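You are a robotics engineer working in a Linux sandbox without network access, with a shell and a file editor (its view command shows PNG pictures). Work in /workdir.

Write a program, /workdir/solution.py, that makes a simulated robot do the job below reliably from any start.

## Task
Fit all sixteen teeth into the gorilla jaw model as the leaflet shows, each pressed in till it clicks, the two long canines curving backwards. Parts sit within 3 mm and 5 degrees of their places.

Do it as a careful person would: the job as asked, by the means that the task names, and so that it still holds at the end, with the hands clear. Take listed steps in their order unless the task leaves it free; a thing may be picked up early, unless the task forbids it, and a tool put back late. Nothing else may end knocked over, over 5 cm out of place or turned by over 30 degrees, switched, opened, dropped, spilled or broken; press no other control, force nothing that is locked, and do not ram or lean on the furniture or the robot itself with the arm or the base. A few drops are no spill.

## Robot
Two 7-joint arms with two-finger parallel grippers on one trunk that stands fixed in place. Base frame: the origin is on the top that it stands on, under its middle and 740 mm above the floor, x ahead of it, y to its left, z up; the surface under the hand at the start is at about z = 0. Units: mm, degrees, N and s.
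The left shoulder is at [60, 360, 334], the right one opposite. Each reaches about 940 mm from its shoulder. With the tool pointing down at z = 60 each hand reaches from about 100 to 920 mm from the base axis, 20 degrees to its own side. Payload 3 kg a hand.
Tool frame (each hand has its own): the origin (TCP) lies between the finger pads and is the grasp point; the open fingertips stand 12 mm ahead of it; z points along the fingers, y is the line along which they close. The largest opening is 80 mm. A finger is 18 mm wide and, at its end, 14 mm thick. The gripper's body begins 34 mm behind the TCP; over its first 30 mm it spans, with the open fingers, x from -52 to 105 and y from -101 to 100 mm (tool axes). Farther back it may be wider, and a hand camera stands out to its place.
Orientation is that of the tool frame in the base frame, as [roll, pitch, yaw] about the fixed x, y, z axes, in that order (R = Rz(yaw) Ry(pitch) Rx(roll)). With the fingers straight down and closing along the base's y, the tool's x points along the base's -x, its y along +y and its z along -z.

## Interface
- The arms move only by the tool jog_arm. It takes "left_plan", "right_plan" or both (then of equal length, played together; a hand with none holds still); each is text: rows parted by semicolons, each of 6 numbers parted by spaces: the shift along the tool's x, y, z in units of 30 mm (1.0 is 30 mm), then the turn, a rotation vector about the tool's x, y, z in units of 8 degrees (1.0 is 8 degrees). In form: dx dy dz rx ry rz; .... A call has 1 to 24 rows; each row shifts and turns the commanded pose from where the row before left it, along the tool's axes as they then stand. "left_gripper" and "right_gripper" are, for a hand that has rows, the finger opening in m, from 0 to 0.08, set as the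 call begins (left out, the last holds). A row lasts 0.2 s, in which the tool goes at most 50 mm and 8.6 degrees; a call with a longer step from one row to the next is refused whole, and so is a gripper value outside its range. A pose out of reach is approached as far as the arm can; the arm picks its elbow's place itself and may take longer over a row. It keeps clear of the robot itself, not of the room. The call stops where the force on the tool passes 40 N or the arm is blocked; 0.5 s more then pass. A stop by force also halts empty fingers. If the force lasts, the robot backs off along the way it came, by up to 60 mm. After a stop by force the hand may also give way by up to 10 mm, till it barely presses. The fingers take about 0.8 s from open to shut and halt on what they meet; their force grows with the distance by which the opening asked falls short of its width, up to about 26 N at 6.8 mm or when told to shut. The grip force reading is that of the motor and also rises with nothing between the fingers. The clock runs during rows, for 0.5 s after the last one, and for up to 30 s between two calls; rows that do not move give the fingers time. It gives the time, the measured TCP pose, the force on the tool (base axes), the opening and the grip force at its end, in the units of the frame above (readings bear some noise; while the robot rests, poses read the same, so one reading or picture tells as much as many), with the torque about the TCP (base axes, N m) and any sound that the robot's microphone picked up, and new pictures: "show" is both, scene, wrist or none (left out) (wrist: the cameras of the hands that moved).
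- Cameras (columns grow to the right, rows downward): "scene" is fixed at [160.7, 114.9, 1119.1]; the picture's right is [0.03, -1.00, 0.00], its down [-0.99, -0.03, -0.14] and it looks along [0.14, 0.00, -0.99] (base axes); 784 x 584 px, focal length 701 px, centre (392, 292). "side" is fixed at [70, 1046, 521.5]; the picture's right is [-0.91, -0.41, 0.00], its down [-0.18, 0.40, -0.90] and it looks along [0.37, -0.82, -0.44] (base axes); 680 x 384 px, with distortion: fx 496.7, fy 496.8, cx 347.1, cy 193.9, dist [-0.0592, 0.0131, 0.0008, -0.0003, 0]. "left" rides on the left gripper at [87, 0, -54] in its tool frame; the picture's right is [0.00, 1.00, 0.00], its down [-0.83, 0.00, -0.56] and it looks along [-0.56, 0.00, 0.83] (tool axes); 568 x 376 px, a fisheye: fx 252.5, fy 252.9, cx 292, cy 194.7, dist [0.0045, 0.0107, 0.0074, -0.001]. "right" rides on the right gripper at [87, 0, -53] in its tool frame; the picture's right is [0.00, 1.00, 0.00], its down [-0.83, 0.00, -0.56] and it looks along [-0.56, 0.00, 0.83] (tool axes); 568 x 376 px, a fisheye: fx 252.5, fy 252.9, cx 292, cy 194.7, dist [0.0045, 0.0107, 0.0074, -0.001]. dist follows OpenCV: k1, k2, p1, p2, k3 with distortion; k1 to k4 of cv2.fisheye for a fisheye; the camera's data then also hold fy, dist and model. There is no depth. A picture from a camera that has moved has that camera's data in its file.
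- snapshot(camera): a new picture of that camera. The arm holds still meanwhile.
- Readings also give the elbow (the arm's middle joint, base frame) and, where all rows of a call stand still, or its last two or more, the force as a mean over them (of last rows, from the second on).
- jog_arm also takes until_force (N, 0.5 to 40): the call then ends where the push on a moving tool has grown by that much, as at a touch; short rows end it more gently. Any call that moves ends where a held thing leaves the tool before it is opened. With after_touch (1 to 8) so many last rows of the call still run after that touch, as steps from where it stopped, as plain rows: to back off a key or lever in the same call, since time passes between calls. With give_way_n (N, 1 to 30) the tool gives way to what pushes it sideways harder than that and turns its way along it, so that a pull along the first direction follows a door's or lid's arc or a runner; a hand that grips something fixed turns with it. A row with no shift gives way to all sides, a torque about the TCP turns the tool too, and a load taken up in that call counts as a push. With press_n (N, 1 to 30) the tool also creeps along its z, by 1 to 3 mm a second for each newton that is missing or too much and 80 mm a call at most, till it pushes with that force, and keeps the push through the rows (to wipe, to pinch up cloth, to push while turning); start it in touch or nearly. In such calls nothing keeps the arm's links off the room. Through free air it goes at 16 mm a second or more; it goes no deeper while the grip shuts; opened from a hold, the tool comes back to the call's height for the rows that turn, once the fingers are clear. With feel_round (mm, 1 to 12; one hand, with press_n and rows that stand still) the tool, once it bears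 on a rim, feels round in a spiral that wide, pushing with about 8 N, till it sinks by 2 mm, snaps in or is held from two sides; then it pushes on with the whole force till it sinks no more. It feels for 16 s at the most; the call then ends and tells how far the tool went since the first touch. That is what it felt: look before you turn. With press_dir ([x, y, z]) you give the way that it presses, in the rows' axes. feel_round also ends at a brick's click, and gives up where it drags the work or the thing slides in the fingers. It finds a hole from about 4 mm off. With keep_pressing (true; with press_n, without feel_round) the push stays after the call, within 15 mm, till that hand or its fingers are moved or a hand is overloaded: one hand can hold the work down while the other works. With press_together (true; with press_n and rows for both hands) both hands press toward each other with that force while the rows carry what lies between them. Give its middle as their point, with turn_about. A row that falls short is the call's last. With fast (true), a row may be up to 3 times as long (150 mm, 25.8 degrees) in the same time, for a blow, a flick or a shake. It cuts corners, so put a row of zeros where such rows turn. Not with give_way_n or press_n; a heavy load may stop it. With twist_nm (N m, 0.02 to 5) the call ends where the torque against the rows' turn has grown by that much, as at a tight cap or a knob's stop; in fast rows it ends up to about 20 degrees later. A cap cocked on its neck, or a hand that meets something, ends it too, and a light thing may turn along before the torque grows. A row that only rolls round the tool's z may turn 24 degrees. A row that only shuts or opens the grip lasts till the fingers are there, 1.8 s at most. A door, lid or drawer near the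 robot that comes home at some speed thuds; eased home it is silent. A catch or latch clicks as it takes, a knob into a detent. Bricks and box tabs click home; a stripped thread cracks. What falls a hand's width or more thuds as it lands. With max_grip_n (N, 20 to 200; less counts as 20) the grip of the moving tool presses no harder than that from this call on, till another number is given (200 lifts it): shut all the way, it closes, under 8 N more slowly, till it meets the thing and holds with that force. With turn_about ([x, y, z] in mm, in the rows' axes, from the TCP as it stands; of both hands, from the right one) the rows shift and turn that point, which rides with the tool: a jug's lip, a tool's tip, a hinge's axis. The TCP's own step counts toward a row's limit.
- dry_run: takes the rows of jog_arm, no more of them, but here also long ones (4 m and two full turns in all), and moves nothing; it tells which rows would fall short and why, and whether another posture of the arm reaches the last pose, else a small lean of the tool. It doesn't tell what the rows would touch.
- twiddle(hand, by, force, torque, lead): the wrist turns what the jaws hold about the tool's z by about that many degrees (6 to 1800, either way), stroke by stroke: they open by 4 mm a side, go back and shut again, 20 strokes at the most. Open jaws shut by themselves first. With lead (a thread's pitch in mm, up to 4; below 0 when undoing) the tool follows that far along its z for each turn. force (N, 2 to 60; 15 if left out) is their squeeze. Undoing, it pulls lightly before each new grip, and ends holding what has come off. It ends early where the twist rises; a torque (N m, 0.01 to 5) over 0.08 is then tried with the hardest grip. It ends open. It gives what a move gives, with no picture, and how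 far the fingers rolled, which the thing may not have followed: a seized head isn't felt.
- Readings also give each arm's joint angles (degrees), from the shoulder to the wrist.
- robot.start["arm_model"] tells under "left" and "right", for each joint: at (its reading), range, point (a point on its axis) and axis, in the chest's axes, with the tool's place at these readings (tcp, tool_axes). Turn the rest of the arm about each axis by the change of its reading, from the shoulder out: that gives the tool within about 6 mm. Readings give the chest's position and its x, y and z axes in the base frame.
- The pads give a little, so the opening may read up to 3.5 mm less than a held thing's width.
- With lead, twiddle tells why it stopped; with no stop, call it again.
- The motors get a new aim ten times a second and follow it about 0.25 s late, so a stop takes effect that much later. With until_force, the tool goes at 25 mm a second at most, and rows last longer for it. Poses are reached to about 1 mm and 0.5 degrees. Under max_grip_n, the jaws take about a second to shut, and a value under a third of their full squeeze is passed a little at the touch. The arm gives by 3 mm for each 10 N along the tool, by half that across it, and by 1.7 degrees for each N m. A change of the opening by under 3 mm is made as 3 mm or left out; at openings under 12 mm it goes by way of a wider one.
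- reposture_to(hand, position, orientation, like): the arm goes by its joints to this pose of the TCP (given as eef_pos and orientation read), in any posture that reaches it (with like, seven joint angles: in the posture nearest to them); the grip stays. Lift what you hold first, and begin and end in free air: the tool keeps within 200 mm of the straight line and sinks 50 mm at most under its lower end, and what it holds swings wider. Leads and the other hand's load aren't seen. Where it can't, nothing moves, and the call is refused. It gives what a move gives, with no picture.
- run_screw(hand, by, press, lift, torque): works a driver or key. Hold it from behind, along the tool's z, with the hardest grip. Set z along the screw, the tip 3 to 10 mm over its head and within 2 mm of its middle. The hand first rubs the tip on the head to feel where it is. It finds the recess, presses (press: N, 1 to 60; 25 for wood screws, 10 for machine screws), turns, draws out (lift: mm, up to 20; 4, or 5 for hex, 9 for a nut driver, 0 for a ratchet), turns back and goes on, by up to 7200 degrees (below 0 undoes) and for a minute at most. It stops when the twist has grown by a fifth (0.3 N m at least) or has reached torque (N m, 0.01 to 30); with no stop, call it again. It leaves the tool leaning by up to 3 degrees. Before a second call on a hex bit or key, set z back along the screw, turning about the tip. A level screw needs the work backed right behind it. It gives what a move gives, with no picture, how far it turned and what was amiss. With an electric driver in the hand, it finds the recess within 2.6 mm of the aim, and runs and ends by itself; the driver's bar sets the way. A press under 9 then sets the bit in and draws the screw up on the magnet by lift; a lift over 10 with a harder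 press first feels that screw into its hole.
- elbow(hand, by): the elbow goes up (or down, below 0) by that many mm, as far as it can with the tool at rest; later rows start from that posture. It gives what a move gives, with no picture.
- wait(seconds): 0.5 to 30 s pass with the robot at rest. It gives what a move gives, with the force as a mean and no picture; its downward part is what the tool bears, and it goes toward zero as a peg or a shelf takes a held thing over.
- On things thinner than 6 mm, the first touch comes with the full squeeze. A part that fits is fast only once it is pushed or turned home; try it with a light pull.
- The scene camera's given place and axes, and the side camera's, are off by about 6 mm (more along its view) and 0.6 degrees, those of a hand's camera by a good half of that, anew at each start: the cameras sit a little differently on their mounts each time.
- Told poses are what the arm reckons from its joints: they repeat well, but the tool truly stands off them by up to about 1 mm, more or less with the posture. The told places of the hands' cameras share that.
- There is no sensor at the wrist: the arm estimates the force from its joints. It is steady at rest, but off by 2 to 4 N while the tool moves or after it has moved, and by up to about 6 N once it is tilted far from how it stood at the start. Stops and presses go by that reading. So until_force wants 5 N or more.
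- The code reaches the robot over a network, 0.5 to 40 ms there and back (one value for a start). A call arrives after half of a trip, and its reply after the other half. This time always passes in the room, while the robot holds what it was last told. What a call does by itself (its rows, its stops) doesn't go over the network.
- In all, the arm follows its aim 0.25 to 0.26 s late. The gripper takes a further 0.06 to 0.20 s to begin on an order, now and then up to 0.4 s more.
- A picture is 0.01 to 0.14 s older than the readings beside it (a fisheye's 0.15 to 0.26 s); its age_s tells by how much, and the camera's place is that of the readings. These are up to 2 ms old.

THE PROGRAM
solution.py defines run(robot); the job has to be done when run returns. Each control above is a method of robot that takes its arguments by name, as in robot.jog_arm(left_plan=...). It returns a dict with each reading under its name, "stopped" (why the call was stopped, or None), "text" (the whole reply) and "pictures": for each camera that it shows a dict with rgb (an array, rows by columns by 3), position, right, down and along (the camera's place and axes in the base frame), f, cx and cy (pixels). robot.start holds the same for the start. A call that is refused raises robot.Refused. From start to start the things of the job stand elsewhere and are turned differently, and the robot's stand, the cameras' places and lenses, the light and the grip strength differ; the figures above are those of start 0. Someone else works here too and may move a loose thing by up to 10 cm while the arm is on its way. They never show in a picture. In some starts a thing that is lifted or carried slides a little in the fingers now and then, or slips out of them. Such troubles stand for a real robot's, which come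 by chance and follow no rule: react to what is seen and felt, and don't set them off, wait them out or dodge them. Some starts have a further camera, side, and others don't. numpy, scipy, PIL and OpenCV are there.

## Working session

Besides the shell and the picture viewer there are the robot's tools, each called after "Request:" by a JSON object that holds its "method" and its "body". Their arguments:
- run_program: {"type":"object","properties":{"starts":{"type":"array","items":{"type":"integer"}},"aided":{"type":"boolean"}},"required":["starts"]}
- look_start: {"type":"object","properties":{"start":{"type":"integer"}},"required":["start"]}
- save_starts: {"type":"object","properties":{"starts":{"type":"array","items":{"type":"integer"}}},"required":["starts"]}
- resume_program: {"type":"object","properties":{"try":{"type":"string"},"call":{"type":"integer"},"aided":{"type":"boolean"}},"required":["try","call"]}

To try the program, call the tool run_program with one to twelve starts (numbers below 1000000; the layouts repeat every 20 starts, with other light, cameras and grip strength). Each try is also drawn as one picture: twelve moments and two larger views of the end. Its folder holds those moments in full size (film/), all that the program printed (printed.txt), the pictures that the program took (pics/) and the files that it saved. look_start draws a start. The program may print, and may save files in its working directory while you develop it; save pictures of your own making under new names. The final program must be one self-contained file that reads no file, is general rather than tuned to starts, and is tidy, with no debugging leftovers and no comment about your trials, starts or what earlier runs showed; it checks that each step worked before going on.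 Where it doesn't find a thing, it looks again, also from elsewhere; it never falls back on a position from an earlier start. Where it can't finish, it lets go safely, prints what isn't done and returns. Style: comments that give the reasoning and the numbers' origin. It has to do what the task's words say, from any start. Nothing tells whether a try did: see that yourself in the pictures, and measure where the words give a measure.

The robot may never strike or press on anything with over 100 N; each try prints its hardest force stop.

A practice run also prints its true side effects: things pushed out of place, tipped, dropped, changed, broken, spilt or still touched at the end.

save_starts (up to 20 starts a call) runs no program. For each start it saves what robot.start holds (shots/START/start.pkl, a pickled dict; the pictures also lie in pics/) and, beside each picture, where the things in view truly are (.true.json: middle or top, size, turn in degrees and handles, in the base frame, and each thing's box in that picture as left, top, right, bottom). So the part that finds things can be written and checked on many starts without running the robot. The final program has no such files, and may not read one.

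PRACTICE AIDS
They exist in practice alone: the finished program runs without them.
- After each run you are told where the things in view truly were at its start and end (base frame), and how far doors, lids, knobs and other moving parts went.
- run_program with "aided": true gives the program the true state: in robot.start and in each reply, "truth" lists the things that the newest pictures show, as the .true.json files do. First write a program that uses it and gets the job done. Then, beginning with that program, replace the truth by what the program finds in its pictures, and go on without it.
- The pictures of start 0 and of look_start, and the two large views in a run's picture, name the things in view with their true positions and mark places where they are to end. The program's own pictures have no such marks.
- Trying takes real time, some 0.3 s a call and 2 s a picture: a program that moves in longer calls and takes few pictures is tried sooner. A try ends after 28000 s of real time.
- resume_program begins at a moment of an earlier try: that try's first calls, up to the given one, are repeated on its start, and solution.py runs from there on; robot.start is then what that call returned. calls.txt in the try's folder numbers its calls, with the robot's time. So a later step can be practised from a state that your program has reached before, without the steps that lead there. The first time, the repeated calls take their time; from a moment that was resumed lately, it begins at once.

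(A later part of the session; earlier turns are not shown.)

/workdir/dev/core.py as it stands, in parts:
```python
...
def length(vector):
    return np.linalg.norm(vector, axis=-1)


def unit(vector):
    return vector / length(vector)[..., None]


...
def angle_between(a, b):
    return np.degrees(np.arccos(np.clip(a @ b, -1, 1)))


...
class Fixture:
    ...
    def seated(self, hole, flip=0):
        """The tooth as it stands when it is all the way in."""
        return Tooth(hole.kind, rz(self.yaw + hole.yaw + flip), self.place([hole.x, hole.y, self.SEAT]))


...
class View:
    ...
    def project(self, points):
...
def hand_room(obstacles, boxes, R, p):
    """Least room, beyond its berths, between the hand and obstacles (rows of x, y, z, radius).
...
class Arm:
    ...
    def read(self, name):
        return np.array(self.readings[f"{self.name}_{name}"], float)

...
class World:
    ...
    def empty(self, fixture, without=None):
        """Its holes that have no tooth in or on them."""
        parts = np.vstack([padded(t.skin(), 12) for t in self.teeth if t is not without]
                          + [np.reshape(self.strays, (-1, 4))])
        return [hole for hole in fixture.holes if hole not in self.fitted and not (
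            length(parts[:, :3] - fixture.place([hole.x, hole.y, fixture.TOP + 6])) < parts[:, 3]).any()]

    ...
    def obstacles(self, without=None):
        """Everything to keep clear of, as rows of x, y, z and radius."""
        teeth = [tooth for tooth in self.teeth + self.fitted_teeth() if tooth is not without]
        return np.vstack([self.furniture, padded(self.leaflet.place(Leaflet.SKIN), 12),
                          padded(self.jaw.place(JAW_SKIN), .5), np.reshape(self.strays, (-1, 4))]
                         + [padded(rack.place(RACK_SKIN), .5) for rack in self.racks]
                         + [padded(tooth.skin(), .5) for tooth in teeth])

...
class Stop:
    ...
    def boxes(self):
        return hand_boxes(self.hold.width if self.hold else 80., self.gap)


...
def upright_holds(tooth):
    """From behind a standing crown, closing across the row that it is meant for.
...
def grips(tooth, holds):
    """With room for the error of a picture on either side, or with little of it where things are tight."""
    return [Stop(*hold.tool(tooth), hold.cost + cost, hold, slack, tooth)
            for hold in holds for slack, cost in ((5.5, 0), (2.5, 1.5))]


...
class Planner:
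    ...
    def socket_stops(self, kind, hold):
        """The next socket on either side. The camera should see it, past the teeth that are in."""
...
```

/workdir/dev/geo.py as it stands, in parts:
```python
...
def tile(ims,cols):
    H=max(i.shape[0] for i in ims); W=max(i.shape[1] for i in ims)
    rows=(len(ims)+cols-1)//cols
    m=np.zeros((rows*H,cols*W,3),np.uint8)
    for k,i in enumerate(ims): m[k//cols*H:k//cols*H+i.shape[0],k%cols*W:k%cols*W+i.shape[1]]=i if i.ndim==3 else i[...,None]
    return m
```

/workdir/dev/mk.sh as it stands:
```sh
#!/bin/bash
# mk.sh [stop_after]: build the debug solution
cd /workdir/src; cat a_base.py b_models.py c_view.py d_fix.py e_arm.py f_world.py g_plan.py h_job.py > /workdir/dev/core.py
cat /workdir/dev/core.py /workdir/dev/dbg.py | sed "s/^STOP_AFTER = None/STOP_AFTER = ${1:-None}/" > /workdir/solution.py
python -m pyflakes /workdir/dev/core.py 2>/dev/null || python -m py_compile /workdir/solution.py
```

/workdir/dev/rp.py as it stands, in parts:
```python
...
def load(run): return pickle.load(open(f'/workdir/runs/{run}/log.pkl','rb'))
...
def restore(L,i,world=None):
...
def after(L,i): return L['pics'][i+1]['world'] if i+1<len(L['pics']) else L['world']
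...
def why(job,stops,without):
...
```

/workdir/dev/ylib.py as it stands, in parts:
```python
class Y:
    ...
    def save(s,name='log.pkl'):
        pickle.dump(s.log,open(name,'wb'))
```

```bash
cd /workdir; cat dev/t9.py; cat dev/rp.py; cat dev/dbg.py; ls runs | tail -20
```

```text
exec(open('/workdir/dev/rp.py').read().split("if __name__")[0])
# what can be done with the teeth left at the end
for run in sys.argv[1:]:
    L=load(run); job,arm,v=restore(L,len(L['pics'])-1,L['world']); w=job.world; P=job.planner
    print(run,'racks',[(r.p[:2],round(r.yaw)) for r in w.racks],'leaflet',w.leaflet.p[:2],'strays',w.strays)
    for t in w.teeth:
        print(' ',t.kind,t.middle,'tilt %d head %d trust %.2f fail %d'%(t.tilt,bearing(t.R[:,2]),t.trust,t.failures),'seats',len(P.seats(t.kind)))
        print('    lean ',why(job,grips(t,leaning_holds(t)),t))
        print('    level',why(job,grips(t,level_holds(t)),t))
        print('    drags',len(P.drags(t)))
import pickle,sys,time
exec(open('/workdir/dev/core.py').read())
sys.path.insert(0,'/workdir/dev'); import geo
np.set_printoptions(precision=1,suppress=True,linewidth=200)
def load(run): return pickle.load(open(f'/workdir/runs/{run}/log.pkl','rb'))
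def mkworld(d):
    H=lambda hs:[Hole(*h) for h in hs]
    w=World(Jaw(d['jaw'][0],d['jaw'][1],Jaw.SOCKETS),[Rack(r[0],r[1],H(r[2])) for r in d['racks']],Leaflet(*d['leaflet'][:2],[]))
    w.fitted=[Jaw.SOCKETS[i] for i in d['fitted']]; w.teeth=[Tooth(*t) for t in d['teeth']]; w.strays=list(d['strays']); w.span=d.get('span',[-460,690])
    return w
def restore(L,i,world=None):
    d=L['pics'][i]
    class Rb:
        start=dict(L['start'],pictures={c:dict(position=np.zeros(3)) for c in ('left','right')}); Refused=RuntimeError
        def snapshot(s,camera): return dict(pictures={camera:d['pic']})
    job=Job(Rb()); rd=job.arms[0].readings; rd.update(d['read'])
    for a in job.arms:
        a.aim=a.pose(); a.mount=d['mount'][a.name]; own=[e for e in L['pics'] if e['cam']==a.name][:8]
        if 'eye' in d: a.eye=d['eye'][a.name]; a.mat=d['mat'][a.name]
        else:
            a.eye=np.mean([(e['pic']['position']-np.array(e['read'][a.name+'_eef_pos']))@Rotation.from_euler('xyz',e['read'][a.name+'_orientation'],degrees=True).as_matrix() for e in own],0)
            a.mat=mat_colour(own[0]['pic']['rgb'].astype(np.float32))
    job.world=mkworld(world or d['world']) if d['world'] else None; job.planner=Planner(job.world,job.arms)
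    arm=job.arms[d['cam']=='right']
    return job,arm,(arm.look() if d['cam']!='scene' else View(d['pic']))
def overlay(v,teeth,strays=(),sc=1.5,fixtures=()):
    im=np.clip(cv2.resize(v.rgb,None,fx=sc,fy=sc,interpolation=cv2.INTER_CUBIC),0,255)
    def dots(P,c):
        for u in (v.project(P)+.5)*sc-.5:
            if abs(u).max()<5000: cv2.circle(im,(int(round(u[0])),int(round(u[1]))),0,c,-1)
    for t in teeth:
        if not v.frames(t.p,-20) or v.sight(t.p)<.5: continue
        dots(Sketch(v,t).edges(2,[])[0],(255,0,255))
        u=v.project(t.middle)*sc; cv2.putText(im,t.kind[0],(int(u[0]),int(u[1])),0,.5,(0,0,0),1)
    for f in fixtures:
        for h in f.holes: dots(f.place(hole_border(f,h)[0]),(255,255,0))
        dots(f.place(border(0,0,f.HALF,f.BLOCKS[0,1,2],30,1)[0]),(255,255,0))
    for s in strays:
        u=v.project(s[:3])*sc; cv2.circle(im,(int(u[0]),int(u[1])),int(s[3]*v.sight(s[:3])*sc),(255,0,0),1)
    return im
def centre(t): V=t.shape.vertices; return t.p+t.R@((V.max(0)+V.min(0))/2)
def after(L,i): return L['pics'][i+1]['world'] if i+1<len(L['pics']) else L['world']
def show(run,idx,out='/workdir/v/o.png',cols=2,sc=1.25,crop=None):
    L=load(run); ims=[]
    for i in idx:
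        job,arm,v=restore(L,i,after(L,i)); w=job.world
        im=overlay(v,w.teeth,w.strays,sc,w.fixtures)
        if crop: im=im[int(crop[1]*sc):int(crop[3]*sc),int(crop[0]*sc):int(crop[2]*sc)].copy()
        cv2.putText(im,str(i),(5,15),0,.5,(255,255,0),1); ims.append(im)
    geo.save(out,geo.tile(ims,cols))
def why(job,stops,without):
    w,P=job.world,job.planner; ob=w.obstacles(without); out=[]
    rooms=np.array([hand_room(ob,s.boxes(),s.R,s.p) for s in stops]); st=[s for s,r in zip(stops,rooms) if r>=0]
    out.append(f'n={len(stops)} room={len(st)} (max {rooms.max(initial=-99):.1f})')
    for arm in job.arms if st else ():
        R,p=np.array([s.R for s in st]),np.array([s.p for s in st]); q,a=arm.solve(R,p); q2,b=arm.solve(R,arm.above(R,p),q)
        ok=np.isfinite(a); ok2=ok&np.isfinite(b); ok3=ok2&(a+b<14)
        tall=ob[ob[:,2]+ob[:,3]>45]
        lk=np.array([link_room(tall,np.array([x,y]))>0 for x,y in zip(arm.balls(q),arm.balls(q2))])&ok3
        pk=np.array([link_room(P.parked[arm],np.array([x,y]))>0 and hand_room(P.parked[arm],s.boxes(),s.R,arm.above(s.R,s.p))>0 for s,x,y in zip(st,arm.balls(q),arm.balls(q2))])&lk
        out.append(f'{arm.name[0]}: ik {ok.sum()} high {ok2.sum()} strain {ok3.sum()} link {lk.sum()} park {pk.sum()}')
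    return ' | '.join(out)
if __name__=='__main__':
    show(sys.argv[1],[int(a) for a in sys.argv[2].split(',')],cols=int(sys.argv[3]) if len(sys.argv)>3 else 2,sc=float(sys.argv[4]) if len(sys.argv)>4 else 1.25,crop=[int(a) for a in sys.argv[5].split(',')] if len(sys.argv)>5 else None)


# ---- DEBUG WRAPPER (development only)
import pickle, time, traceback
np.set_printoptions(precision=1, suppress=True, linewidth=250)
STOP_AFTER = None
import builtins; print0 = builtins.print
class _Done(Exception): pass
def run(robot):
    log = open('log.txt', 'w'); pics = []
    class Spy:
        Refused = robot.Refused; start = robot.start
        def __getattr__(s, name):
            def call(**kw):
                r = getattr(robot, name)(**kw); s.n += 1
                if name == 'snapshot':
                    cam = kw['camera']; tr = r.get('truth')
                    if tr is not None: s.truth = tr
                    w = job.world
                    pics.append(dict(cam=cam, n=s.n, pic=r['pictures'][cam], truth=tr, where=[f.name for f in traceback.extract_stack()[-7:-1]],
                        read={k: v for k, v in {**job.arms[0].readings, **r}.items() if k not in ('pictures', 'text', 'arm_model', 'truth')}, eye={a.name: a.eye for a in job.arms}, mat={a.name: a.mat for a in job.arms},
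                        mount={a.name: a.mount.copy() for a in job.arms}, world=dump(w)))
                    say(f'   [{s.n}] pic {len(pics)-1} {cam}')
                else:
                    h = 'left' if 'left_plan' in kw or kw.get('hand') == 'left' else 'right'
                    if r['stopped'] or r.get('heard') or s.verbose:
                        say(f"   [{s.n}] {name} {h} p={np.array(r[h+'_eef_pos'])} F={np.array(r[h+'_contact_force'])} gap={r[h+'_finger_gap']} heard={r.get('heard')} stop={r['stopped']}")
                return r
            return call
    def dump(w):
        if w is None: return None
        f = lambda x: (x.yaw, x.p.copy(), [(h.kind, h.x, h.y, h.yaw) for h in x.holes])
        return dict(jaw=f(w.jaw), racks=[f(r) for r in w.racks], leaflet=f(w.leaflet), fitted=[w.jaw.holes.index(h) for h in w.fitted],
                    teeth=[(t.kind, t.R, t.p, t.floor, t.trust, t.failures) for t in w.teeth], strays=list(w.strays), furniture=w.furniture, span=w.span)
    def say(*a): print0(*a, file=log, flush=True)
    spy = Spy(); spy.__dict__.update(n=0, verbose=False, truth=None)
    job = Job(spy); said = []
    def hush(*a):
        said.append(a); say('PRINT', *a)
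        if len(said) < 7 or not a[0].startswith('Beginning'): print0(*a)
    globals()['print'] = hush
    def tstr(t): return f'{t.kind} mid={t.middle} tilt={t.tilt:.0f} head={bearing(t.R[:,2]):.0f} floor={t.floor} trust={t.trust:.2f} fail={t.failures}'
    def sstr(s): return f'{s.arm.name} p={s.p} lean={angle_between(-s.R[:,2],UP):.0f} slack={s.slack} w={s.hold.width:.1f} cost={s.cost:.1f} drop={s.drop:.1f}' + (f' hole=({s.hole.x:.0f},{s.hole.y:.0f})' if s.hole else '')
    def err(t, fix=None):
        tr = [x for x in spy.truth or [] if 'tooth' in x['name']]
        if not tr: return ''
        V = t.shape.vertices; c = t.p + t.R @ ((V.max(0) + V.min(0)) / 2); x = min(tr, key=lambda x: length(c - x['centre']))
        return f" | err={c - x['centre']} true {x['name'][0]} tilt={x['tilt']}"
    def wrap(name, before=None, after=None):
        f = getattr(job, name)
        def g(*a, **k):
            if before: before(*a, **k)
            try: r = f(*a, **k)
            except Setback as e:
                if name in ('advance', 'let_go', 'look_at', 'inspect', 'survey'): say('!! SETBACK', name, e)
                raise
            finally:
                if name == 'advance': spy.verbose = False
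            if after: after(r, *a, **k)
            return r
        setattr(job, name, g)
    def begin(s, plan):
        import inspect
        m = inspect.currentframe().f_back.f_back.f_locals['move']; n = getattr(getattr(m, 'func', m), '__name__')
        spy.verbose = n == 'drag'; say(f"== {n} {tstr(s.tooth)} t={job.arms[0].readings['time_s']:.0f} cpu={time.process_time():.0f}")
    wrap('approach', begin)
    wrap('advance', after=lambda r, *a: (r or say('!! SETBACK advance no move'), (_ for _ in ()).throw(_Done()) if STOP_AFTER and len(job.world.fitted) >= STOP_AFTER else None))
    wrap('take', after=lambda r, s: say('  took', tstr(s.tooth), sstr(s), 'gap', s.arm.read('finger_gap'), err(s.tooth)))
    def brought(r, *a): say('  bring', sstr(r)); spy.verbose = True
    wrap('bring', after=brought)
    held0 = find_held
    def held(view, g, R, p, gap):
        pics[-1]['held'] = (g.kind, g.R, g.p); t = held0(view, g, R, p, gap)
        say('  in hand: shift', (t.middle - g.middle) @ R, 'turn', turn_of(t.R @ g.R.T) @ R, 'support %.2f' % Sketch(view, t).support(view.evidence)[1], err(t)); return t
    globals()['find_held'] = held
    wrap('inspect', after=lambda r: say('  inspected', len(job.world.fitted)))
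    st = {}
    wrap('refresh', lambda v, f, p: st.update(p=f.p, yaw=f.yaw), lambda r, v, f, p: say('  refresh', type(f).__name__, r, f.p - st['p'], '%.2f' % (f.yaw - st['yaw'])))
    def surveyed(r):
        w = job.world; say('survey: jaw', w.jaw.p, w.jaw.yaw, 'mounts', [a.mount for a in job.arms], 'holes', [''.join(h.kind[0].upper() if h.yaw else h.kind[0] for h in r.holes) for r in w.racks], 'strays', len(w.strays))
        for t in w.teeth: say('   ', tstr(t))
        if STOP_AFTER == 0: job.seek(); raise _Done()
    wrap('survey', after=surveyed); wrap('let_go'); wrap('look_at')
    try: job.run()
    except _Done: pass
    except Exception: print0(traceback.format_exc()[-300:]); say(traceback.format_exc())
    finally:
        pickle.dump(dict(pics=pics, world=dump(job.world), start={k: v for k, v in robot.start.items() if k != 'pictures'}), open('log.pkl', 'wb'))
        globals()['find_held'] = held0; print0('calls', spy.n, 'pics', len(pics), 'fitted', len(job.world.fitted), 'cpu %.0f' % time.process_time())
012_start3
013_start0
014_start0
015_start0
015_start1
016_start0
017_start1
017_start2
017_start3
017_start4
017_start5
017_start6
018_start10
018_start11
018_start12
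018_start3
018_start4
018_start7
018_start8
018_start9
```

```bash
cd /workdir; bash dev/mk.sh; time python dev/t9.py 018_start3 018_start7 018_start8 018_start12
```

```text
018_start3 racks [(array([408.7, 401.9]), 84), (array([ 406. , -119.1]), 96)] leaflet [589.7  88.9] strays []
  incisor [323.9 387.9   7.5] tilt 87 head 83 trust 0.98 fail 0 seats 8
    lean  n=14 room=0 (max -2.5)
    level n=474 room=32 (max 13.5) | l: ik 22 high 22 strain 22 link 22 park 22 | r: ik 31 high 27 strain 27 link 27 park 3
    drags 0
  canine [343.9 433.8  12. ] tilt 94 head 91 trust 0.99 fail 0 seats 4
    lean  n=14 room=0 (max -2.5)
    level n=346 room=0 (max -2.2)
    drags 0
018_start7 racks [(array([355.8, 299.1]), 83), (array([ 358.7, -218.3]), 95)] leaflet [519.6 -61.6] strays []
  incisor [488.   -5.4   7.5] tilt 86 head 86 trust 0.89 fail 0 seats 6
    lean  n=14 room=0 (max -17.4)
    level n=484 room=0 (max -3.5)
    drags 0
018_start8 racks [(array([357.2, 398.6]), 84), (array([ 358.5, -113.9]), 96)] leaflet [540.9 169.9] strays []
  molar [290.3 476.1  13.7] tilt 64 head -125 trust 1.52 fail 1 seats 12
    lean  n=14 room=0 (max -2.5)
    level n=964 room=93 (max 10.0) | l: ik 82 high 64 strain 64 link 64 park 64 | r: ik 2 high 0 strain 0 link 0 park 0
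    drags 0
  canine [539.1 -35.3  12. ] tilt 94 head 141 trust 0.14 fail 0 seats 0
    lean  n=14 room=0 (max -15.0)
    level n=328 room=0 (max -15.0)
    drags 0
018_start12 racks [(array([357.1, 337.5]), 86), (array([ 335.4, -151.1]), 95)] leaflet [544.9  76.4] strays []
  incisor [482.2  89.    7.6] tilt 86 head 138 trust 0.93 fail 0 seats 0
    lean  n=14 room=0 (max -1.2)
    level n=480 room=22 (max 18.2) | l: ik 22 high 22 strain 22 link 22 park 22 | r: ik 22 high 22 strain 22 link 22 park 22
    drags 94
real	0m20.423s
user	0m19.623s
sys	0m0.207s
```

```bash
cd /workdir; cat dev/lg.py; python dev/lg.py 018_start12 | tail -42
```

```text
import sys,re
# compact digest: one line per move
run=sys.argv[1]; lo=int(sys.argv[2]) if len(sys.argv)>2 else 0; hi=int(sys.argv[3]) if len(sys.argv)>3 else 999
blocks=[]; 
for l in open(f'/workdir/runs/{run}/log.txt'):
    if l.startswith('=='): blocks.append([l])
    elif blocks: blocks[-1].append(l)
last=None;n=0
for i,b in enumerate(blocks):
    m=re.match(r'== (\w+) (\w)\w+ mid=\[\s*(\S+)\s+(\S+)\s+(\S+?)\s*\] tilt=(\d+) head=(\S+)',b[0]); T=''.join(b)
    pics=re.findall(r'pic (\d+) (\w)',T); sb=re.findall(r'SETBACK \w+ (.*)',T)
    s=f"{m[1]} {m[2]} ({float(m[3]):.0f},{float(m[4]):.0f},{float(m[5]):.0f}) t{m[6]} h{m[7]}"+(' !! '+'; '.join(x[:60] for x in sb[:2]) if sb else '')
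    if s==last: n+=1; continue
    if n and lo<=i<=hi: print('    x',n+1)
    n=0; last=s
    if lo<=i<=hi: print(i,s,('pics %s-%s%s'%(pics[0][0],pics[-1][0],pics[0][1])) if pics else '')
7 fit m (363,-175,34) t0 h0 pics 29-30l
8 shift m (447,-65,14) t66 h-95 pics 31-31l
9 stand_up m (500,-240,14) t66 h-95 pics 32-33r
10 fit m (326,266,34) t0 h0 pics 34-35r
11 shift m (256,320,15) t70 h118 pics 36-37l
12 shift m (200,270,15) t70 h118 pics 38-38r
13 stand_up m (500,360,15) t70 h58 pics 39-40l
14 shift m (254,349,15) t69 h-77 pics 41-41r
15 stand_up m (230,270,15) t69 h-107 !! the right arm didn't get to its aim 
    x 3
18 fit m (365,-175,35) t0 h0 pics 42-43l
19 stand_up m (230,270,15) t69 h-107 !! the right arm didn't get to its aim 
    x 3
22 stand_up m (232,270,15) t70 h-104 pics 45-46r
23 fit m (364,-173,34) t0 h0 pics 47-49r
24 stand_up p (448,475,11) t78 h-52 pics 50-51l
25 fit p (308,-129,34) t0 h0 pics 52-53l
26 shift p (427,215,10) t78 h-112 pics 54-55l
27 stand_up p (530,390,10) t78 h68 pics 56-57l
28 fit p (369,-225,35) t0 h0 pics 58-65l
29 shift p (313,-312,10) t78 h-115 pics 66-66r
30 stand_up p (500,-330,10) t78 h-55 pics 67-68r
31 fit p (381,313,34) t0 h0 pics 69-70r
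32 shift p (375,-268,10) t82 h-43 pics 71-71l
33 stand_up p (530,-240,10) t82 h-43 pics 72-73r
34 fit p (381,312,34) t0 h0 pics 74-76r
35 shift i (436,425,8) t92 h-143 pics 77-77l
36 stand_up i (500,480,8) t92 h37 pics 78-79l
37 fit i (383,361,34) t0 h0 pics 80-81r
38 shift i (474,-128,7) t87 h43 pics 82-82l
39 stand_up i (500,-240,7) t87 h-167 pics 83-84l
40 fit i (385,360,34) t0 h0 pics 85-86r
41 shift i (273,446,8) t95 h-3 pics 87-87l
42 stand_up i (350,570,8) t95 h-3 pics 88-89l
43 fit i (383,361,34) t0 h0 !! no move; no move pics 90-93r
44 stand_up c (448,682,12) t95 h-33 !! the canine isn't where it was pics 94-94l
45 stand_up c (400,-361,12) t96 h-108 pics 95-96r
46 fit c (358,-124,34) t0 h0 pics 97-98l
47 shift c (381,214,12) t97 h-34 pics 99-99l
48 shift c (590,450,12) t97 h-34 pics 100-100l
49 stand_up c (590,450,12) t97 h86 pics 101-102l
50 fit c (357,-125,35) t0 h0 pics 103-105r
```

```bash
cd /workdir; cat > dev/t10.py <<'EOF'
exec(open('/workdir/dev/rp.py').read().split("if __name__")[0])
run='018_start12'
L=load(run)
for idx in (90,len(L['pics'])-1):
    job,arm,v=restore(L,idx,after(L,idx)); w=job.world; P=job.planner
    print('jaw',w.jaw.p,w.jaw.yaw,[ (s.kind,s.x,s.y) for s in w.jaw.holes if s not in w.fitted])
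    for r in w.racks:
        for h in w.empty(r):
            if h.kind=='incisor':
                t=r.seated(h); print(t.p,h.yaw)
                holds=list(upright_holds(t))
                print('  take',why(job,grips(t,holds),t))
                print('  put ',why(job,[s for hd in holds for s in P.socket_stops('incisor',hd)],t))
    print([s.p for s in P.socket_stops('incisor',holds[0])])
EOF
python dev/t10.py; grep -n "didn't get" -B6 runs/018_start12/log.txt | head -40
```

```text
jaw [263.2  69.2   0.6] 269.0066943495738 [('incisor', 9, -99.2), ('incisor', 27, -97.2), ('canine', -50, -84.1), ('canine', 50, -84.1)]
[377.3 261.8  27.3] 0
  take n=60 room=50 (max 1.6) | l: ik 50 high 50 strain 50 link 50 park 50 | r: ik 50 high 50 strain 50 link 50 park 50
  put  n=60 room=16 (max 3.0) | l: ik 12 high 12 strain 12 link 12 park 12 | r: ik 16 high 16 strain 16 link 16 park 16
[384.7 361.5  27.3] 0
  take n=60 room=60 (max 1.7) | l: ik 60 high 60 strain 60 link 60 park 60 | r: ik 40 high 40 strain 40 link 40 park 40
  put  n=60 room=16 (max 3.0) | l: ik 12 high 12 strain 12 link 12 park 12 | r: ik 16 high 16 strain 16 link 16 park 16
[ 312.2 -180.    28.5] 90
  take n=60 room=60 (max 1.5) | l: ik 60 high 60 strain 60 link 60 park 60 | r: ik 50 high 50 strain 50 link 50 park 50
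  put  n=60 room=16 (max 3.0) | l: ik 12 high 12 strain 12 link 12 park 12 | r: ik 16 high 16 strain 16 link 16 park 16
[354.3 -75.4  28.5] 90
  take n=60 room=0 (max -3.5)
  put  n=60 room=16 (max 3.0) | l: ik 12 high 12 strain 12 link 12 park 12 | r: ik 16 high 16 strain 16 link 16 park 16
[array([163.9,  61.9,  67.2]), array([163.9,  61.9,  67.2])]
jaw [262.2  68.4   0.5] 269.09798111110706 [('incisor', 27, -97.2)]
[377.6 260.9  27.9] 0
  take n=60 room=50 (max 1.6) | l: ik 50 high 50 strain 50 link 50 park 50 | r: ik 50 high 50 strain 50 link 50 park 50
  put  n=60 room=0 (max -1.3)
[384.8 360.6  27.9] 0
  take n=60 room=60 (max 1.7) | l: ik 60 high 60 strain 60 link 60 park 60 | r: ik 40 high 40 strain 40 link 40 park 40
  put  n=60 room=0 (max -1.3)
[ 311.8 -178.4   27.6] 90
  take n=60 room=60 (max 1.5) | l: ik 60 high 60 strain 60 link 60 park 60 | r: ik 50 high 50 strain 50 link 50 park 50
  put  n=60 room=0 (max -1.3)
[354.1 -74.   27.6] 90
  take n=60 room=0 (max -3.5)
  put  n=60 room=0 (max -1.3)
[array([164.6,  42.9,  67.1]), array([164.6,  42.9,  67.1])]
170-   [312] jog_arm left p=[ 364.6 -173.7   45.8] F=[0.9 1.3 1.4] gap=24.6 heard=None stop=None
171-   [313] jog_arm left p=[ 364.1 -174.2   45.8] F=[1.  1.1 1.6] gap=34.6 heard=None stop=None
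172-== shift molar mid=[253.6 349.2  14.8] tilt=69 head=-77 floor=0.0 trust=1.66 fail=1 t=577 cpu=125
173-   [324] pic 41 right
174-  took molar mid=[253.3 349.7  14.6] tilt=69 head=-77 floor=0.0 trust=1.60 fail=1 right p=[253.2 349.6  22.8] lean=30 slack=5.5 w=27.7 cost=18.7 drop=0.0 gap 25.7  | err=[0.  0.3 0.5] true m tilt=70
175-== stand_up molar mid=[230.  270.   14.8] tilt=69 head=-107 floor=0.0 trust=0.50 fail=2 t=636 cpu=132
176:!! SETBACK advance the right arm didn't get to its aim
177:PRINT Beginning anew: the right arm didn't get to its aim.
178-== stand_up molar mid=[230.  270.   14.8] tilt=69 head=-107 floor=0.0 trust=0.50 fail=3 t=646 cpu=134
179:!! SETBACK advance the right arm didn't get to its aim
180:PRINT Beginning anew: the right arm didn't get to its aim.
181-== stand_up molar mid=[230.  270.   14.8] tilt=69 head=-107 floor=0.0 trust=0.50 fail=4 t=653 cpu=137
182:!! SETBACK advance the right arm didn't get to its aim
183:PRINT Beginning anew: the right arm didn't get to its aim.
--
193-   [368] jog_arm left p=[253.1  18.6  69. ] F=[ 0.3 -0.4 -0.1] gap=24.4 heard=None stop=None
194-   [369] jog_arm left p=[253.3  18.5  68.1] F=[-1.4  2.5 11.5] gap=24.4 heard=None stop=None
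195-   [370] jog_arm left p=[253.   18.7  66.9] F=[0.  2.7 7.5] gap=24.4 heard=snap stop=None
196-   [371] jog_arm left p=[252.9  18.7  66.9] F=[1.1 1.  4.5] gap=24.4 heard=None stop=None
197-   [372] jog_arm left p=[253.   18.9  67.8] F=[ 1.4  0.2 -0.2] gap=33.4 heard=None stop=None
198-== stand_up molar mid=[230.  270.   14.8] tilt=69 head=-107 floor=0.0 trust=0.50 fail=5 t=704 cpu=152
199:!! SETBACK advance the right arm didn't get to its aim
200:PRINT Beginning anew: the right arm didn't get to its aim.
201-== stand_up molar mid=[230.  270.   14.8] tilt=69 head=-107 floor=0.0 trust=0.50 fail=6 t=725 cpu=160
202:!! SETBACK advance the right arm didn't get to its aim
203:PRINT Beginning anew: the right arm didn't get to its aim.
204-== stand_up molar mid=[230.  270.   14.8] tilt=69 head=-107 floor=0.0 trust=0.50 fail=7 t=737 cpu=167
205-   [388] pic 44 right
206:!! SETBACK advance the right arm didn't get to its aim
207:PRINT Beginning anew: the right arm didn't get to its aim.
```

```bash
cd /workdir; cat > dev/t10.py <<'EOF'
exec(open('/workdir/dev/rp.py').read().split("if __name__")[0])
run='018_start12'
L=load(run)
def worst(ob,s):
    r=[hand_room(ob[i:i+1],s.boxes(),s.R,s.p) for i in np.nonzero(length(ob[:,:3]-s.p)<300)[0]]
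    i=np.nonzero(length(ob[:,:3]-s.p)<300)[0][np.argmin(r)]; return min(r),ob[i]
for idx in (92,93):
    job,arm,v=restore(L,idx,after(L,idx)); w=job.world; P=job.planner
    print('jaw',w.jaw.p,w.jaw.yaw,[ (s.kind,s.x,s.y) for s in w.jaw.holes if s not in w.fitted], [(t.kind,t.middle) for t in w.teeth])
    t=w.racks[0].seated([h for h in w.racks[0].holes if h.kind=='incisor'][0])
    holds=list(upright_holds(t))
    st=[s for hd in holds for s in P.socket_stops('incisor',hd)]
    print('  put ',why(job,st,t)); ob=w.obstacles()
    rooms=[hand_room(ob,s.boxes(),s.R,s.p) for s in st]
    for i in np.argsort(rooms)[::-1][:12:3]: print(st[i].p,st[i].hold.cost,worst(ob,st[i]))
EOF
python dev/t10.py; ls start0/pics; ls shots | head -30
```

```text
jaw [263.4  68.8   1. ] 268.8644219566789 [('incisor', 27, -97.2), ('canine', -50, -84.1), ('canine', 50, -84.1)] [('canine', array([381.3, 213.6,  11.5])), ('canine', array([ 400.4, -361.2,   11.9])), ('canine', array([447.6, 681.9,  12. ])), ('canine', array([402.8, 686. ,  12.1])), ('incisor', array([482.1,  88.8,   7.8]))]
  put  n=60 room=0 (max -0.5)
[165.8  46.8  69.6] 4.0 (np.float64(-0.4536321480072769), array([157.9,  55.4,  63.6,   0.5]))
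[165.8  46.8  69.6] 4.0 (np.float64(-0.453632148007284), array([157.9,  55.4,  63.6,   0.5]))
[165.7  43.8  69.6] 4.6 (np.float64(-1.3947357658111486), array([ 10.,   0., 100.,  65.]))
[165.9  53.3  69.6] 5.3 (np.float64(-1.5), array([155.6,  59.8,  61.5,   0.5]))
jaw [263.4  68.8   1. ] 268.8644219566789 [('incisor', 27, -97.2), ('canine', -50, -84.1), ('canine', 50, -84.1)] [('canine', array([381.3, 213.6,  11.5])), ('canine', array([ 400.4, -361.2,   11.9])), ('canine', array([447.6, 681.9,  12. ])), ('canine', array([402.8, 686. ,  12.1])), ('incisor', array([482.2,  89. ,   7.6]))]
  put  n=60 room=0 (max -0.5)
[165.8  46.8  69.6] 4.0 (np.float64(-0.4536321480072769), array([157.9,  55.4,  63.6,   0.5]))
[165.8  46.8  69.6] 4.0 (np.float64(-0.453632148007284), array([157.9,  55.4,  63.6,   0.5]))
[165.7  43.8  69.6] 4.6 (np.float64(-1.3947357658111486), array([ 10.,   0., 100.,  65.]))
[165.9  53.3  69.6] 5.3 (np.float64(-1.5), array([155.6,  59.8,  61.5,   0.5]))
000_left.json
000_left.png
000_right.json
000_right.png
000_scene.json
000_scene.png
000_side.json
000_side.png
0
1
10
11
12
13
14
15
16
17
18
19
2
3
4
5
6
7
8
9
```

View /workdir/start0/pics/000_side.png

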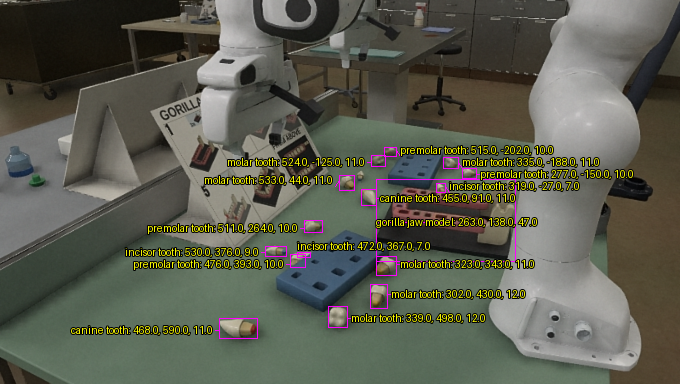

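```bash
cd /workdir; cat > dev/t11.py <<'EOF'
exec(open('/workdir/dev/rp.py').read().split("if __name__")[0])
ims=[];c=[]
for run in ('018_start12','018_start9','018_start10'):
    L=load(run)
    for i,d in enumerate(L['pics']):
        if d['cam']=='scene': continue
        P=d['pic']; v=np.array([20,0,70])-P['position']; a=angle_between(unit(v),np.array(P['along']))
        if a<42 and length(v)<480: c.append((length(v)+3*a,run,i))
c.sort(); print(c[:12])
for _,run,i in c[:4]:
    L=load(run); job,arm,v=restore(L,i); im=np.clip(cv2.resize(v.rgb,None,fx=1.4,fy=1.4,interpolation=cv2.INTER_CUBIC),0,255)
    for z,col in ((0,(255,0,0)),(50,(255,255,0)),(110,(0,255,255)),(165,(255,0,255))):
        a=np.radians(np.arange(0,360,6)); r=65 if z<160 else 25
        for u in (v.project(np.c_[10+r*np.cos(a),r*np.sin(a),z+0*a])+.5)*1.4: cv2.circle(im,(int(u[0]),int(u[1])),0,col,-1)
    ims.append(im)
geo.save('/workdir/v/o.png',geo.tile(ims,2))
EOF
python dev/t11.py
```

```text
[(np.float64(288.4851880529699), '018_start12', 60), (np.float64(368.0123648020194), '018_start12', 98), (np.float64(451.86934735721104), '018_start10', 71), (np.float64(453.7703519284853), '018_start12', 43), (np.float64(526.0482573292505), '018_start12', 96), (np.float64(533.3210390844571), '018_start12', 102), (np.float64(579.5541055244458), '018_start12', 28), (np.float64(580.2915023860805), '018_start12', 18), (np.float64(582.7346829726051), '018_start9', 40)]
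```

View /workdir/v/o.png

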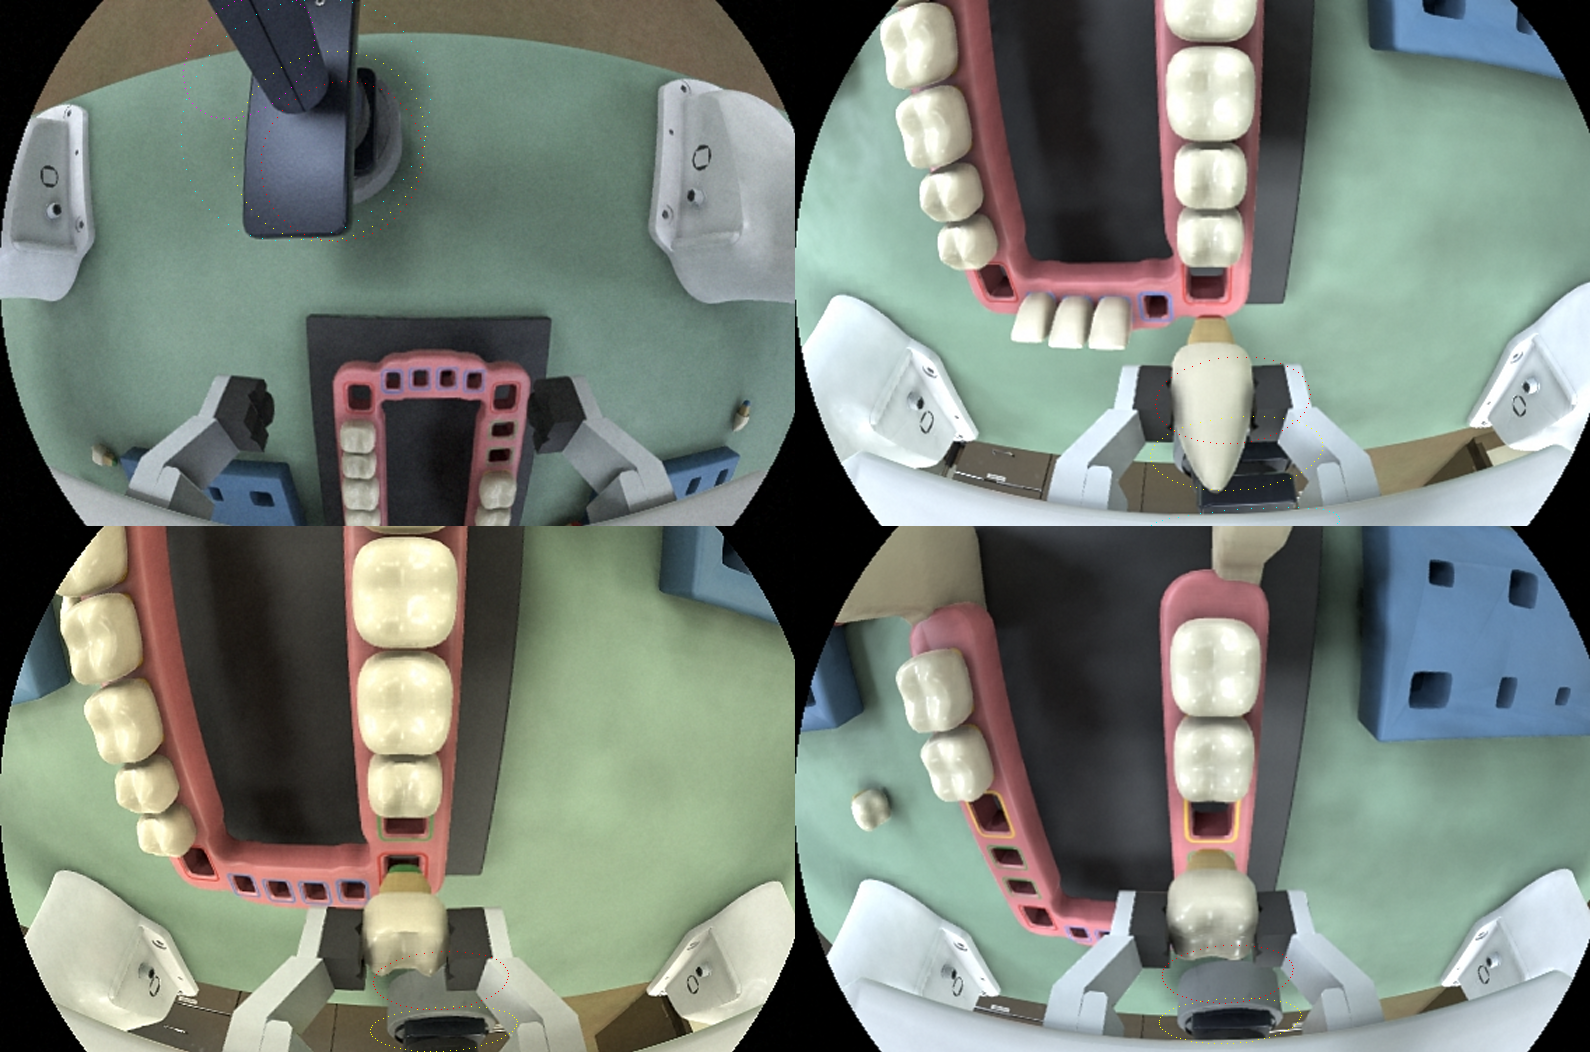

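```bash
cd /workdir; cat > dev/t11.py <<'EOF'
exec(open('/workdir/dev/rp.py').read().split("if __name__")[0])
ims=[];c=[]
import glob,os
for run in [os.path.basename(p) for p in glob.glob('/workdir/runs/01[78]_*')]:
    L=load(run)
    for i,d in enumerate(L['pics']):
        if d['cam']=='scene': continue
        P=d['pic']; v=np.array([40,0,90])-P['position']; 
        x,y,z=v@np.c_[P['right'],P['down'],P['along']]
        if z>0 and abs(np.degrees(np.arctan2(x,z)))<52 and -40<np.degrees(np.arctan2(y,np.hypot(x,z)))<22 and length(v)<480: c.append((length(v),run,i,np.array(P['position'])))
c.sort(key=lambda a:a[0]); 
for a in c[:14]: print(a)
sel=[]
for a in c:
    if all(length(a[3]-b[3])>120 for b in sel): sel.append(a)
for _,run,i,pp in sel[:6]:
    print(run,i,pp)
    L=load(run); job,arm,v=restore(L,i); u=v.project(np.array([30,0,80.])); s=4
    M=np.array([[s,0,260-s*u[0]],[0,s,260-s*u[1]]],float)
    im=np.clip(cv2.warpAffine(v.rgb,M,(520,520),flags=cv2.INTER_CUBIC)*1.5,0,255)
    for z,col in ((0,(255,0,0)),(50,(255,255,0)),(100,(0,255,255)),(150,(255,0,255))):
        B=np.array([[-50,-30,z],[70,-30,z],[70,30,z],[-50,30,z],[-50,-30,z]],float)
        for a,b in zip(B,B[1:]):
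            for q in v.project(np.linspace(a,b,13))@M[:,:2].T+M[:,2]: cv2.circle(im,(int(q[0]),int(q[1])),1,col,-1)
    ims.append(im)
geo.save('/workdir/v/o.png',geo.tile(ims,3))
EOF
python dev/t11.py
```

```text
(np.float64(167.83351870231405), '017_start5', 49, array([188.9, -13.8, 166.2]))
(np.float64(171.9834003617791), '018_start8', 59, array([179.4, -64.7, 167.2]))
(np.float64(191.6252853879153), '018_start12', 60, array([ 76. ,  50.9, 271.2]))
(np.float64(269.17698638628076), '018_start12', 3, array([229. ,  37.8, 277.9]))
(np.float64(292.6014012269934), '018_start12', 11, array([241.5, 101.7, 276.2]))
(np.float64(294.67344637751125), '018_start12', 2, array([209.4, 180.2, 250.2]))
(np.float64(300.4074233436983), '017_start1', 11, array([273.9, -23. , 277.1]))
(np.float64(304.43181502595945), '017_start3', 158, array([259.2,  27.2, 299.5]))
(np.float64(312.7643202157177), '017_start4', 120, array([271.8, -22.2, 298.8]))
(np.float64(313.5134287395039), '018_start10', 3, array([287.3,  45.3, 277.3]))
(np.float64(313.9140806016831), '017_start4', 159, array([273. ,  22.1, 299.2]))
(np.float64(314.1297980134963), '017_start4', 138, array([273.3,  22. , 299.2]))
(np.float64(314.2225644348286), '017_start3', 150, array([274.2, -22.3, 298.3]))
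(np.float64(347.1196191516694), '017_start4', 92, array([ 232.5, -199.7,  298.7]))
017_start5 49 [188.9 -13.8 166.2]
018_start12 60 [ 76.   50.9 271.2]
018_start12 3 [229.   37.8 277.9]
018_start12 2 [209.4 180.2 250.2]
017_start4 92 [ 232.5 -199.7  298.7]
018_start12 51 [ 319.1 -231.2   86.7]
```

View /workdir/v/o.png

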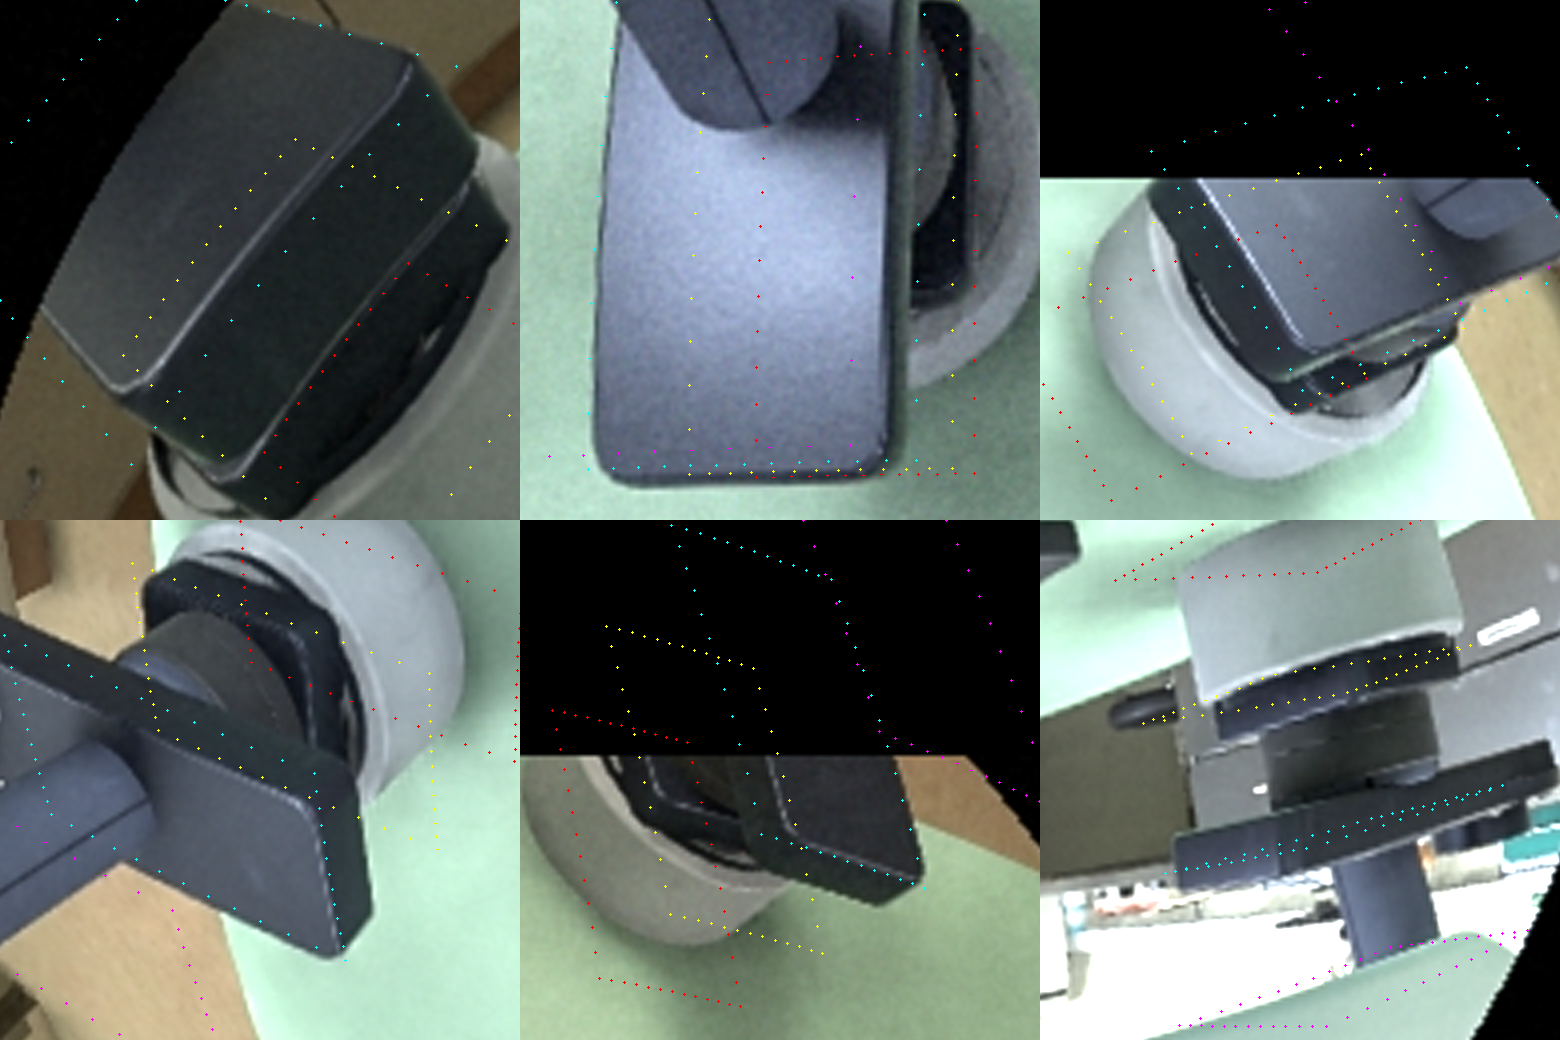

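```bash
cd /workdir; python - <<'EOF'
import json,glob
for s in range(20):
    f=sorted(glob.glob(f'shots/{s}/pics/*scene*.true.json'))[0]; d=json.load(open(f))
    d=d if isinstance(d,list) else d.get('things',d)
    for t in d:
        if 'jaw' in t['name']: print(s,{k:v for k,v in t.items() if k not in('box','name')})
EOF
```

```text
0 {'centre': [263.0, 138.0, 47.0], 'size': [190.0, 260.0, 94.0], 'yaw': 99.0, 'tilt': 0, 'foot_top_z': [0.0, 94.0]}
1 {'centre': [294.0, -56.0, 47.0], 'size': [190.0, 260.0, 94.0], 'yaw': -103.0, 'tilt': 0, 'foot_top_z': [0.0, 94.0]}
2 {'centre': [423.0, -10.0, 47.0], 'size': [190.0, 260.0, 94.0], 'yaw': -90.0, 'tilt': 0, 'foot_top_z': [0.0, 94.0]}
3 {'centre': [379.0, 145.0, 47.0], 'size': [190.0, 260.0, 94.0], 'yaw': -82.0, 'tilt': 0, 'foot_top_z': [0.0, 94.0]}
4 {'centre': [359.0, 65.0, 47.0], 'size': [190.0, 260.0, 94.0], 'yaw': 100.0, 'tilt': 0, 'foot_top_z': [0.0, 94.0]}
5 {'centre': [432.0, 121.0, 47.0], 'size': [190.0, 260.0, 94.0], 'yaw': 94.0, 'tilt': 0, 'foot_top_z': [0.0, 94.0]}
6 {'centre': [423.0, 90.0, 47.0], 'size': [190.0, 260.0, 94.0], 'yaw': -90.0, 'tilt': 0, 'foot_top_z': [0.0, 94.0]}
7 {'centre': [310.0, 11.0, 47.0], 'size': [190.0, 260.0, 94.0], 'yaw': 88.0, 'tilt': 0, 'foot_top_z': [0.0, 94.0]}
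8 {'centre': [373.0, 140.0, 47.0], 'size': [190.0, 260.0, 94.0], 'yaw': -90.0, 'tilt': 0, 'foot_top_z': [0.0, 94.0]}
9 {'centre': [426.0, 28.0, 47.0], 'size': [190.0, 260.0, 94.0], 'yaw': -91.0, 'tilt': 0, 'foot_top_z': [0.0, 94.0]}
10 {'centre': [306.0, 91.0, 47.0], 'size': [190.0, 260.0, 94.0], 'yaw': -88.0, 'tilt': 0, 'foot_top_z': [0.0, 94.0]}
11 {'centre': [443.0, 62.0, 47.0], 'size': [190.0, 260.0, 94.0], 'yaw': -87.0, 'tilt': 0, 'foot_top_z': [0.0, 94.0]}
12 {'centre': [263.0, 69.0, 47.0], 'size': [190.0, 260.0, 94.0], 'yaw': -91.0, 'tilt': 0, 'foot_top_z': [0.0, 94.0]}
13 {'centre': [386.0, -10.0, 47.0], 'size': [190.0, 260.0, 94.0], 'yaw': -90.0, 'tilt': 0, 'foot_top_z': [0.0, 94.0]}
14 {'centre': [376.0, -60.0, 47.0], 'size': [190.0, 260.0, 94.0], 'yaw': -91.0, 'tilt': 0, 'foot_top_z': [0.0, 94.0]}
15 {'centre': [335.0, 87.0, 47.0], 'size': [190.0, 260.0, 94.0], 'yaw': -84.0, 'tilt': 0, 'foot_top_z': [0.0, 94.0]}
16 {'centre': [354.0, -12.0, 47.0], 'size': [190.0, 260.0, 94.0], 'yaw': 91.0, 'tilt': 0, 'foot_top_z': [0.0, 94.0]}
17 {'centre': [407.0, -4.0, 47.0], 'size': [190.0, 260.0, 94.0], 'yaw': -92.0, 'tilt': 0, 'foot_top_z': [0.0, 94.0]}
18 {'centre': [373.0, 40.0, 47.0], 'size': [190.0, 260.0, 94.0], 'yaw': -90.0, 'tilt': 0, 'foot_top_z': [0.0, 94.0]}
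19 {'centre': [297.0, -22.0, 47.0], 'size': [190.0, 260.0, 94.0], 'yaw': -83.0, 'tilt': 0, 'foot_top_z': [0.0, 94.0]}
```

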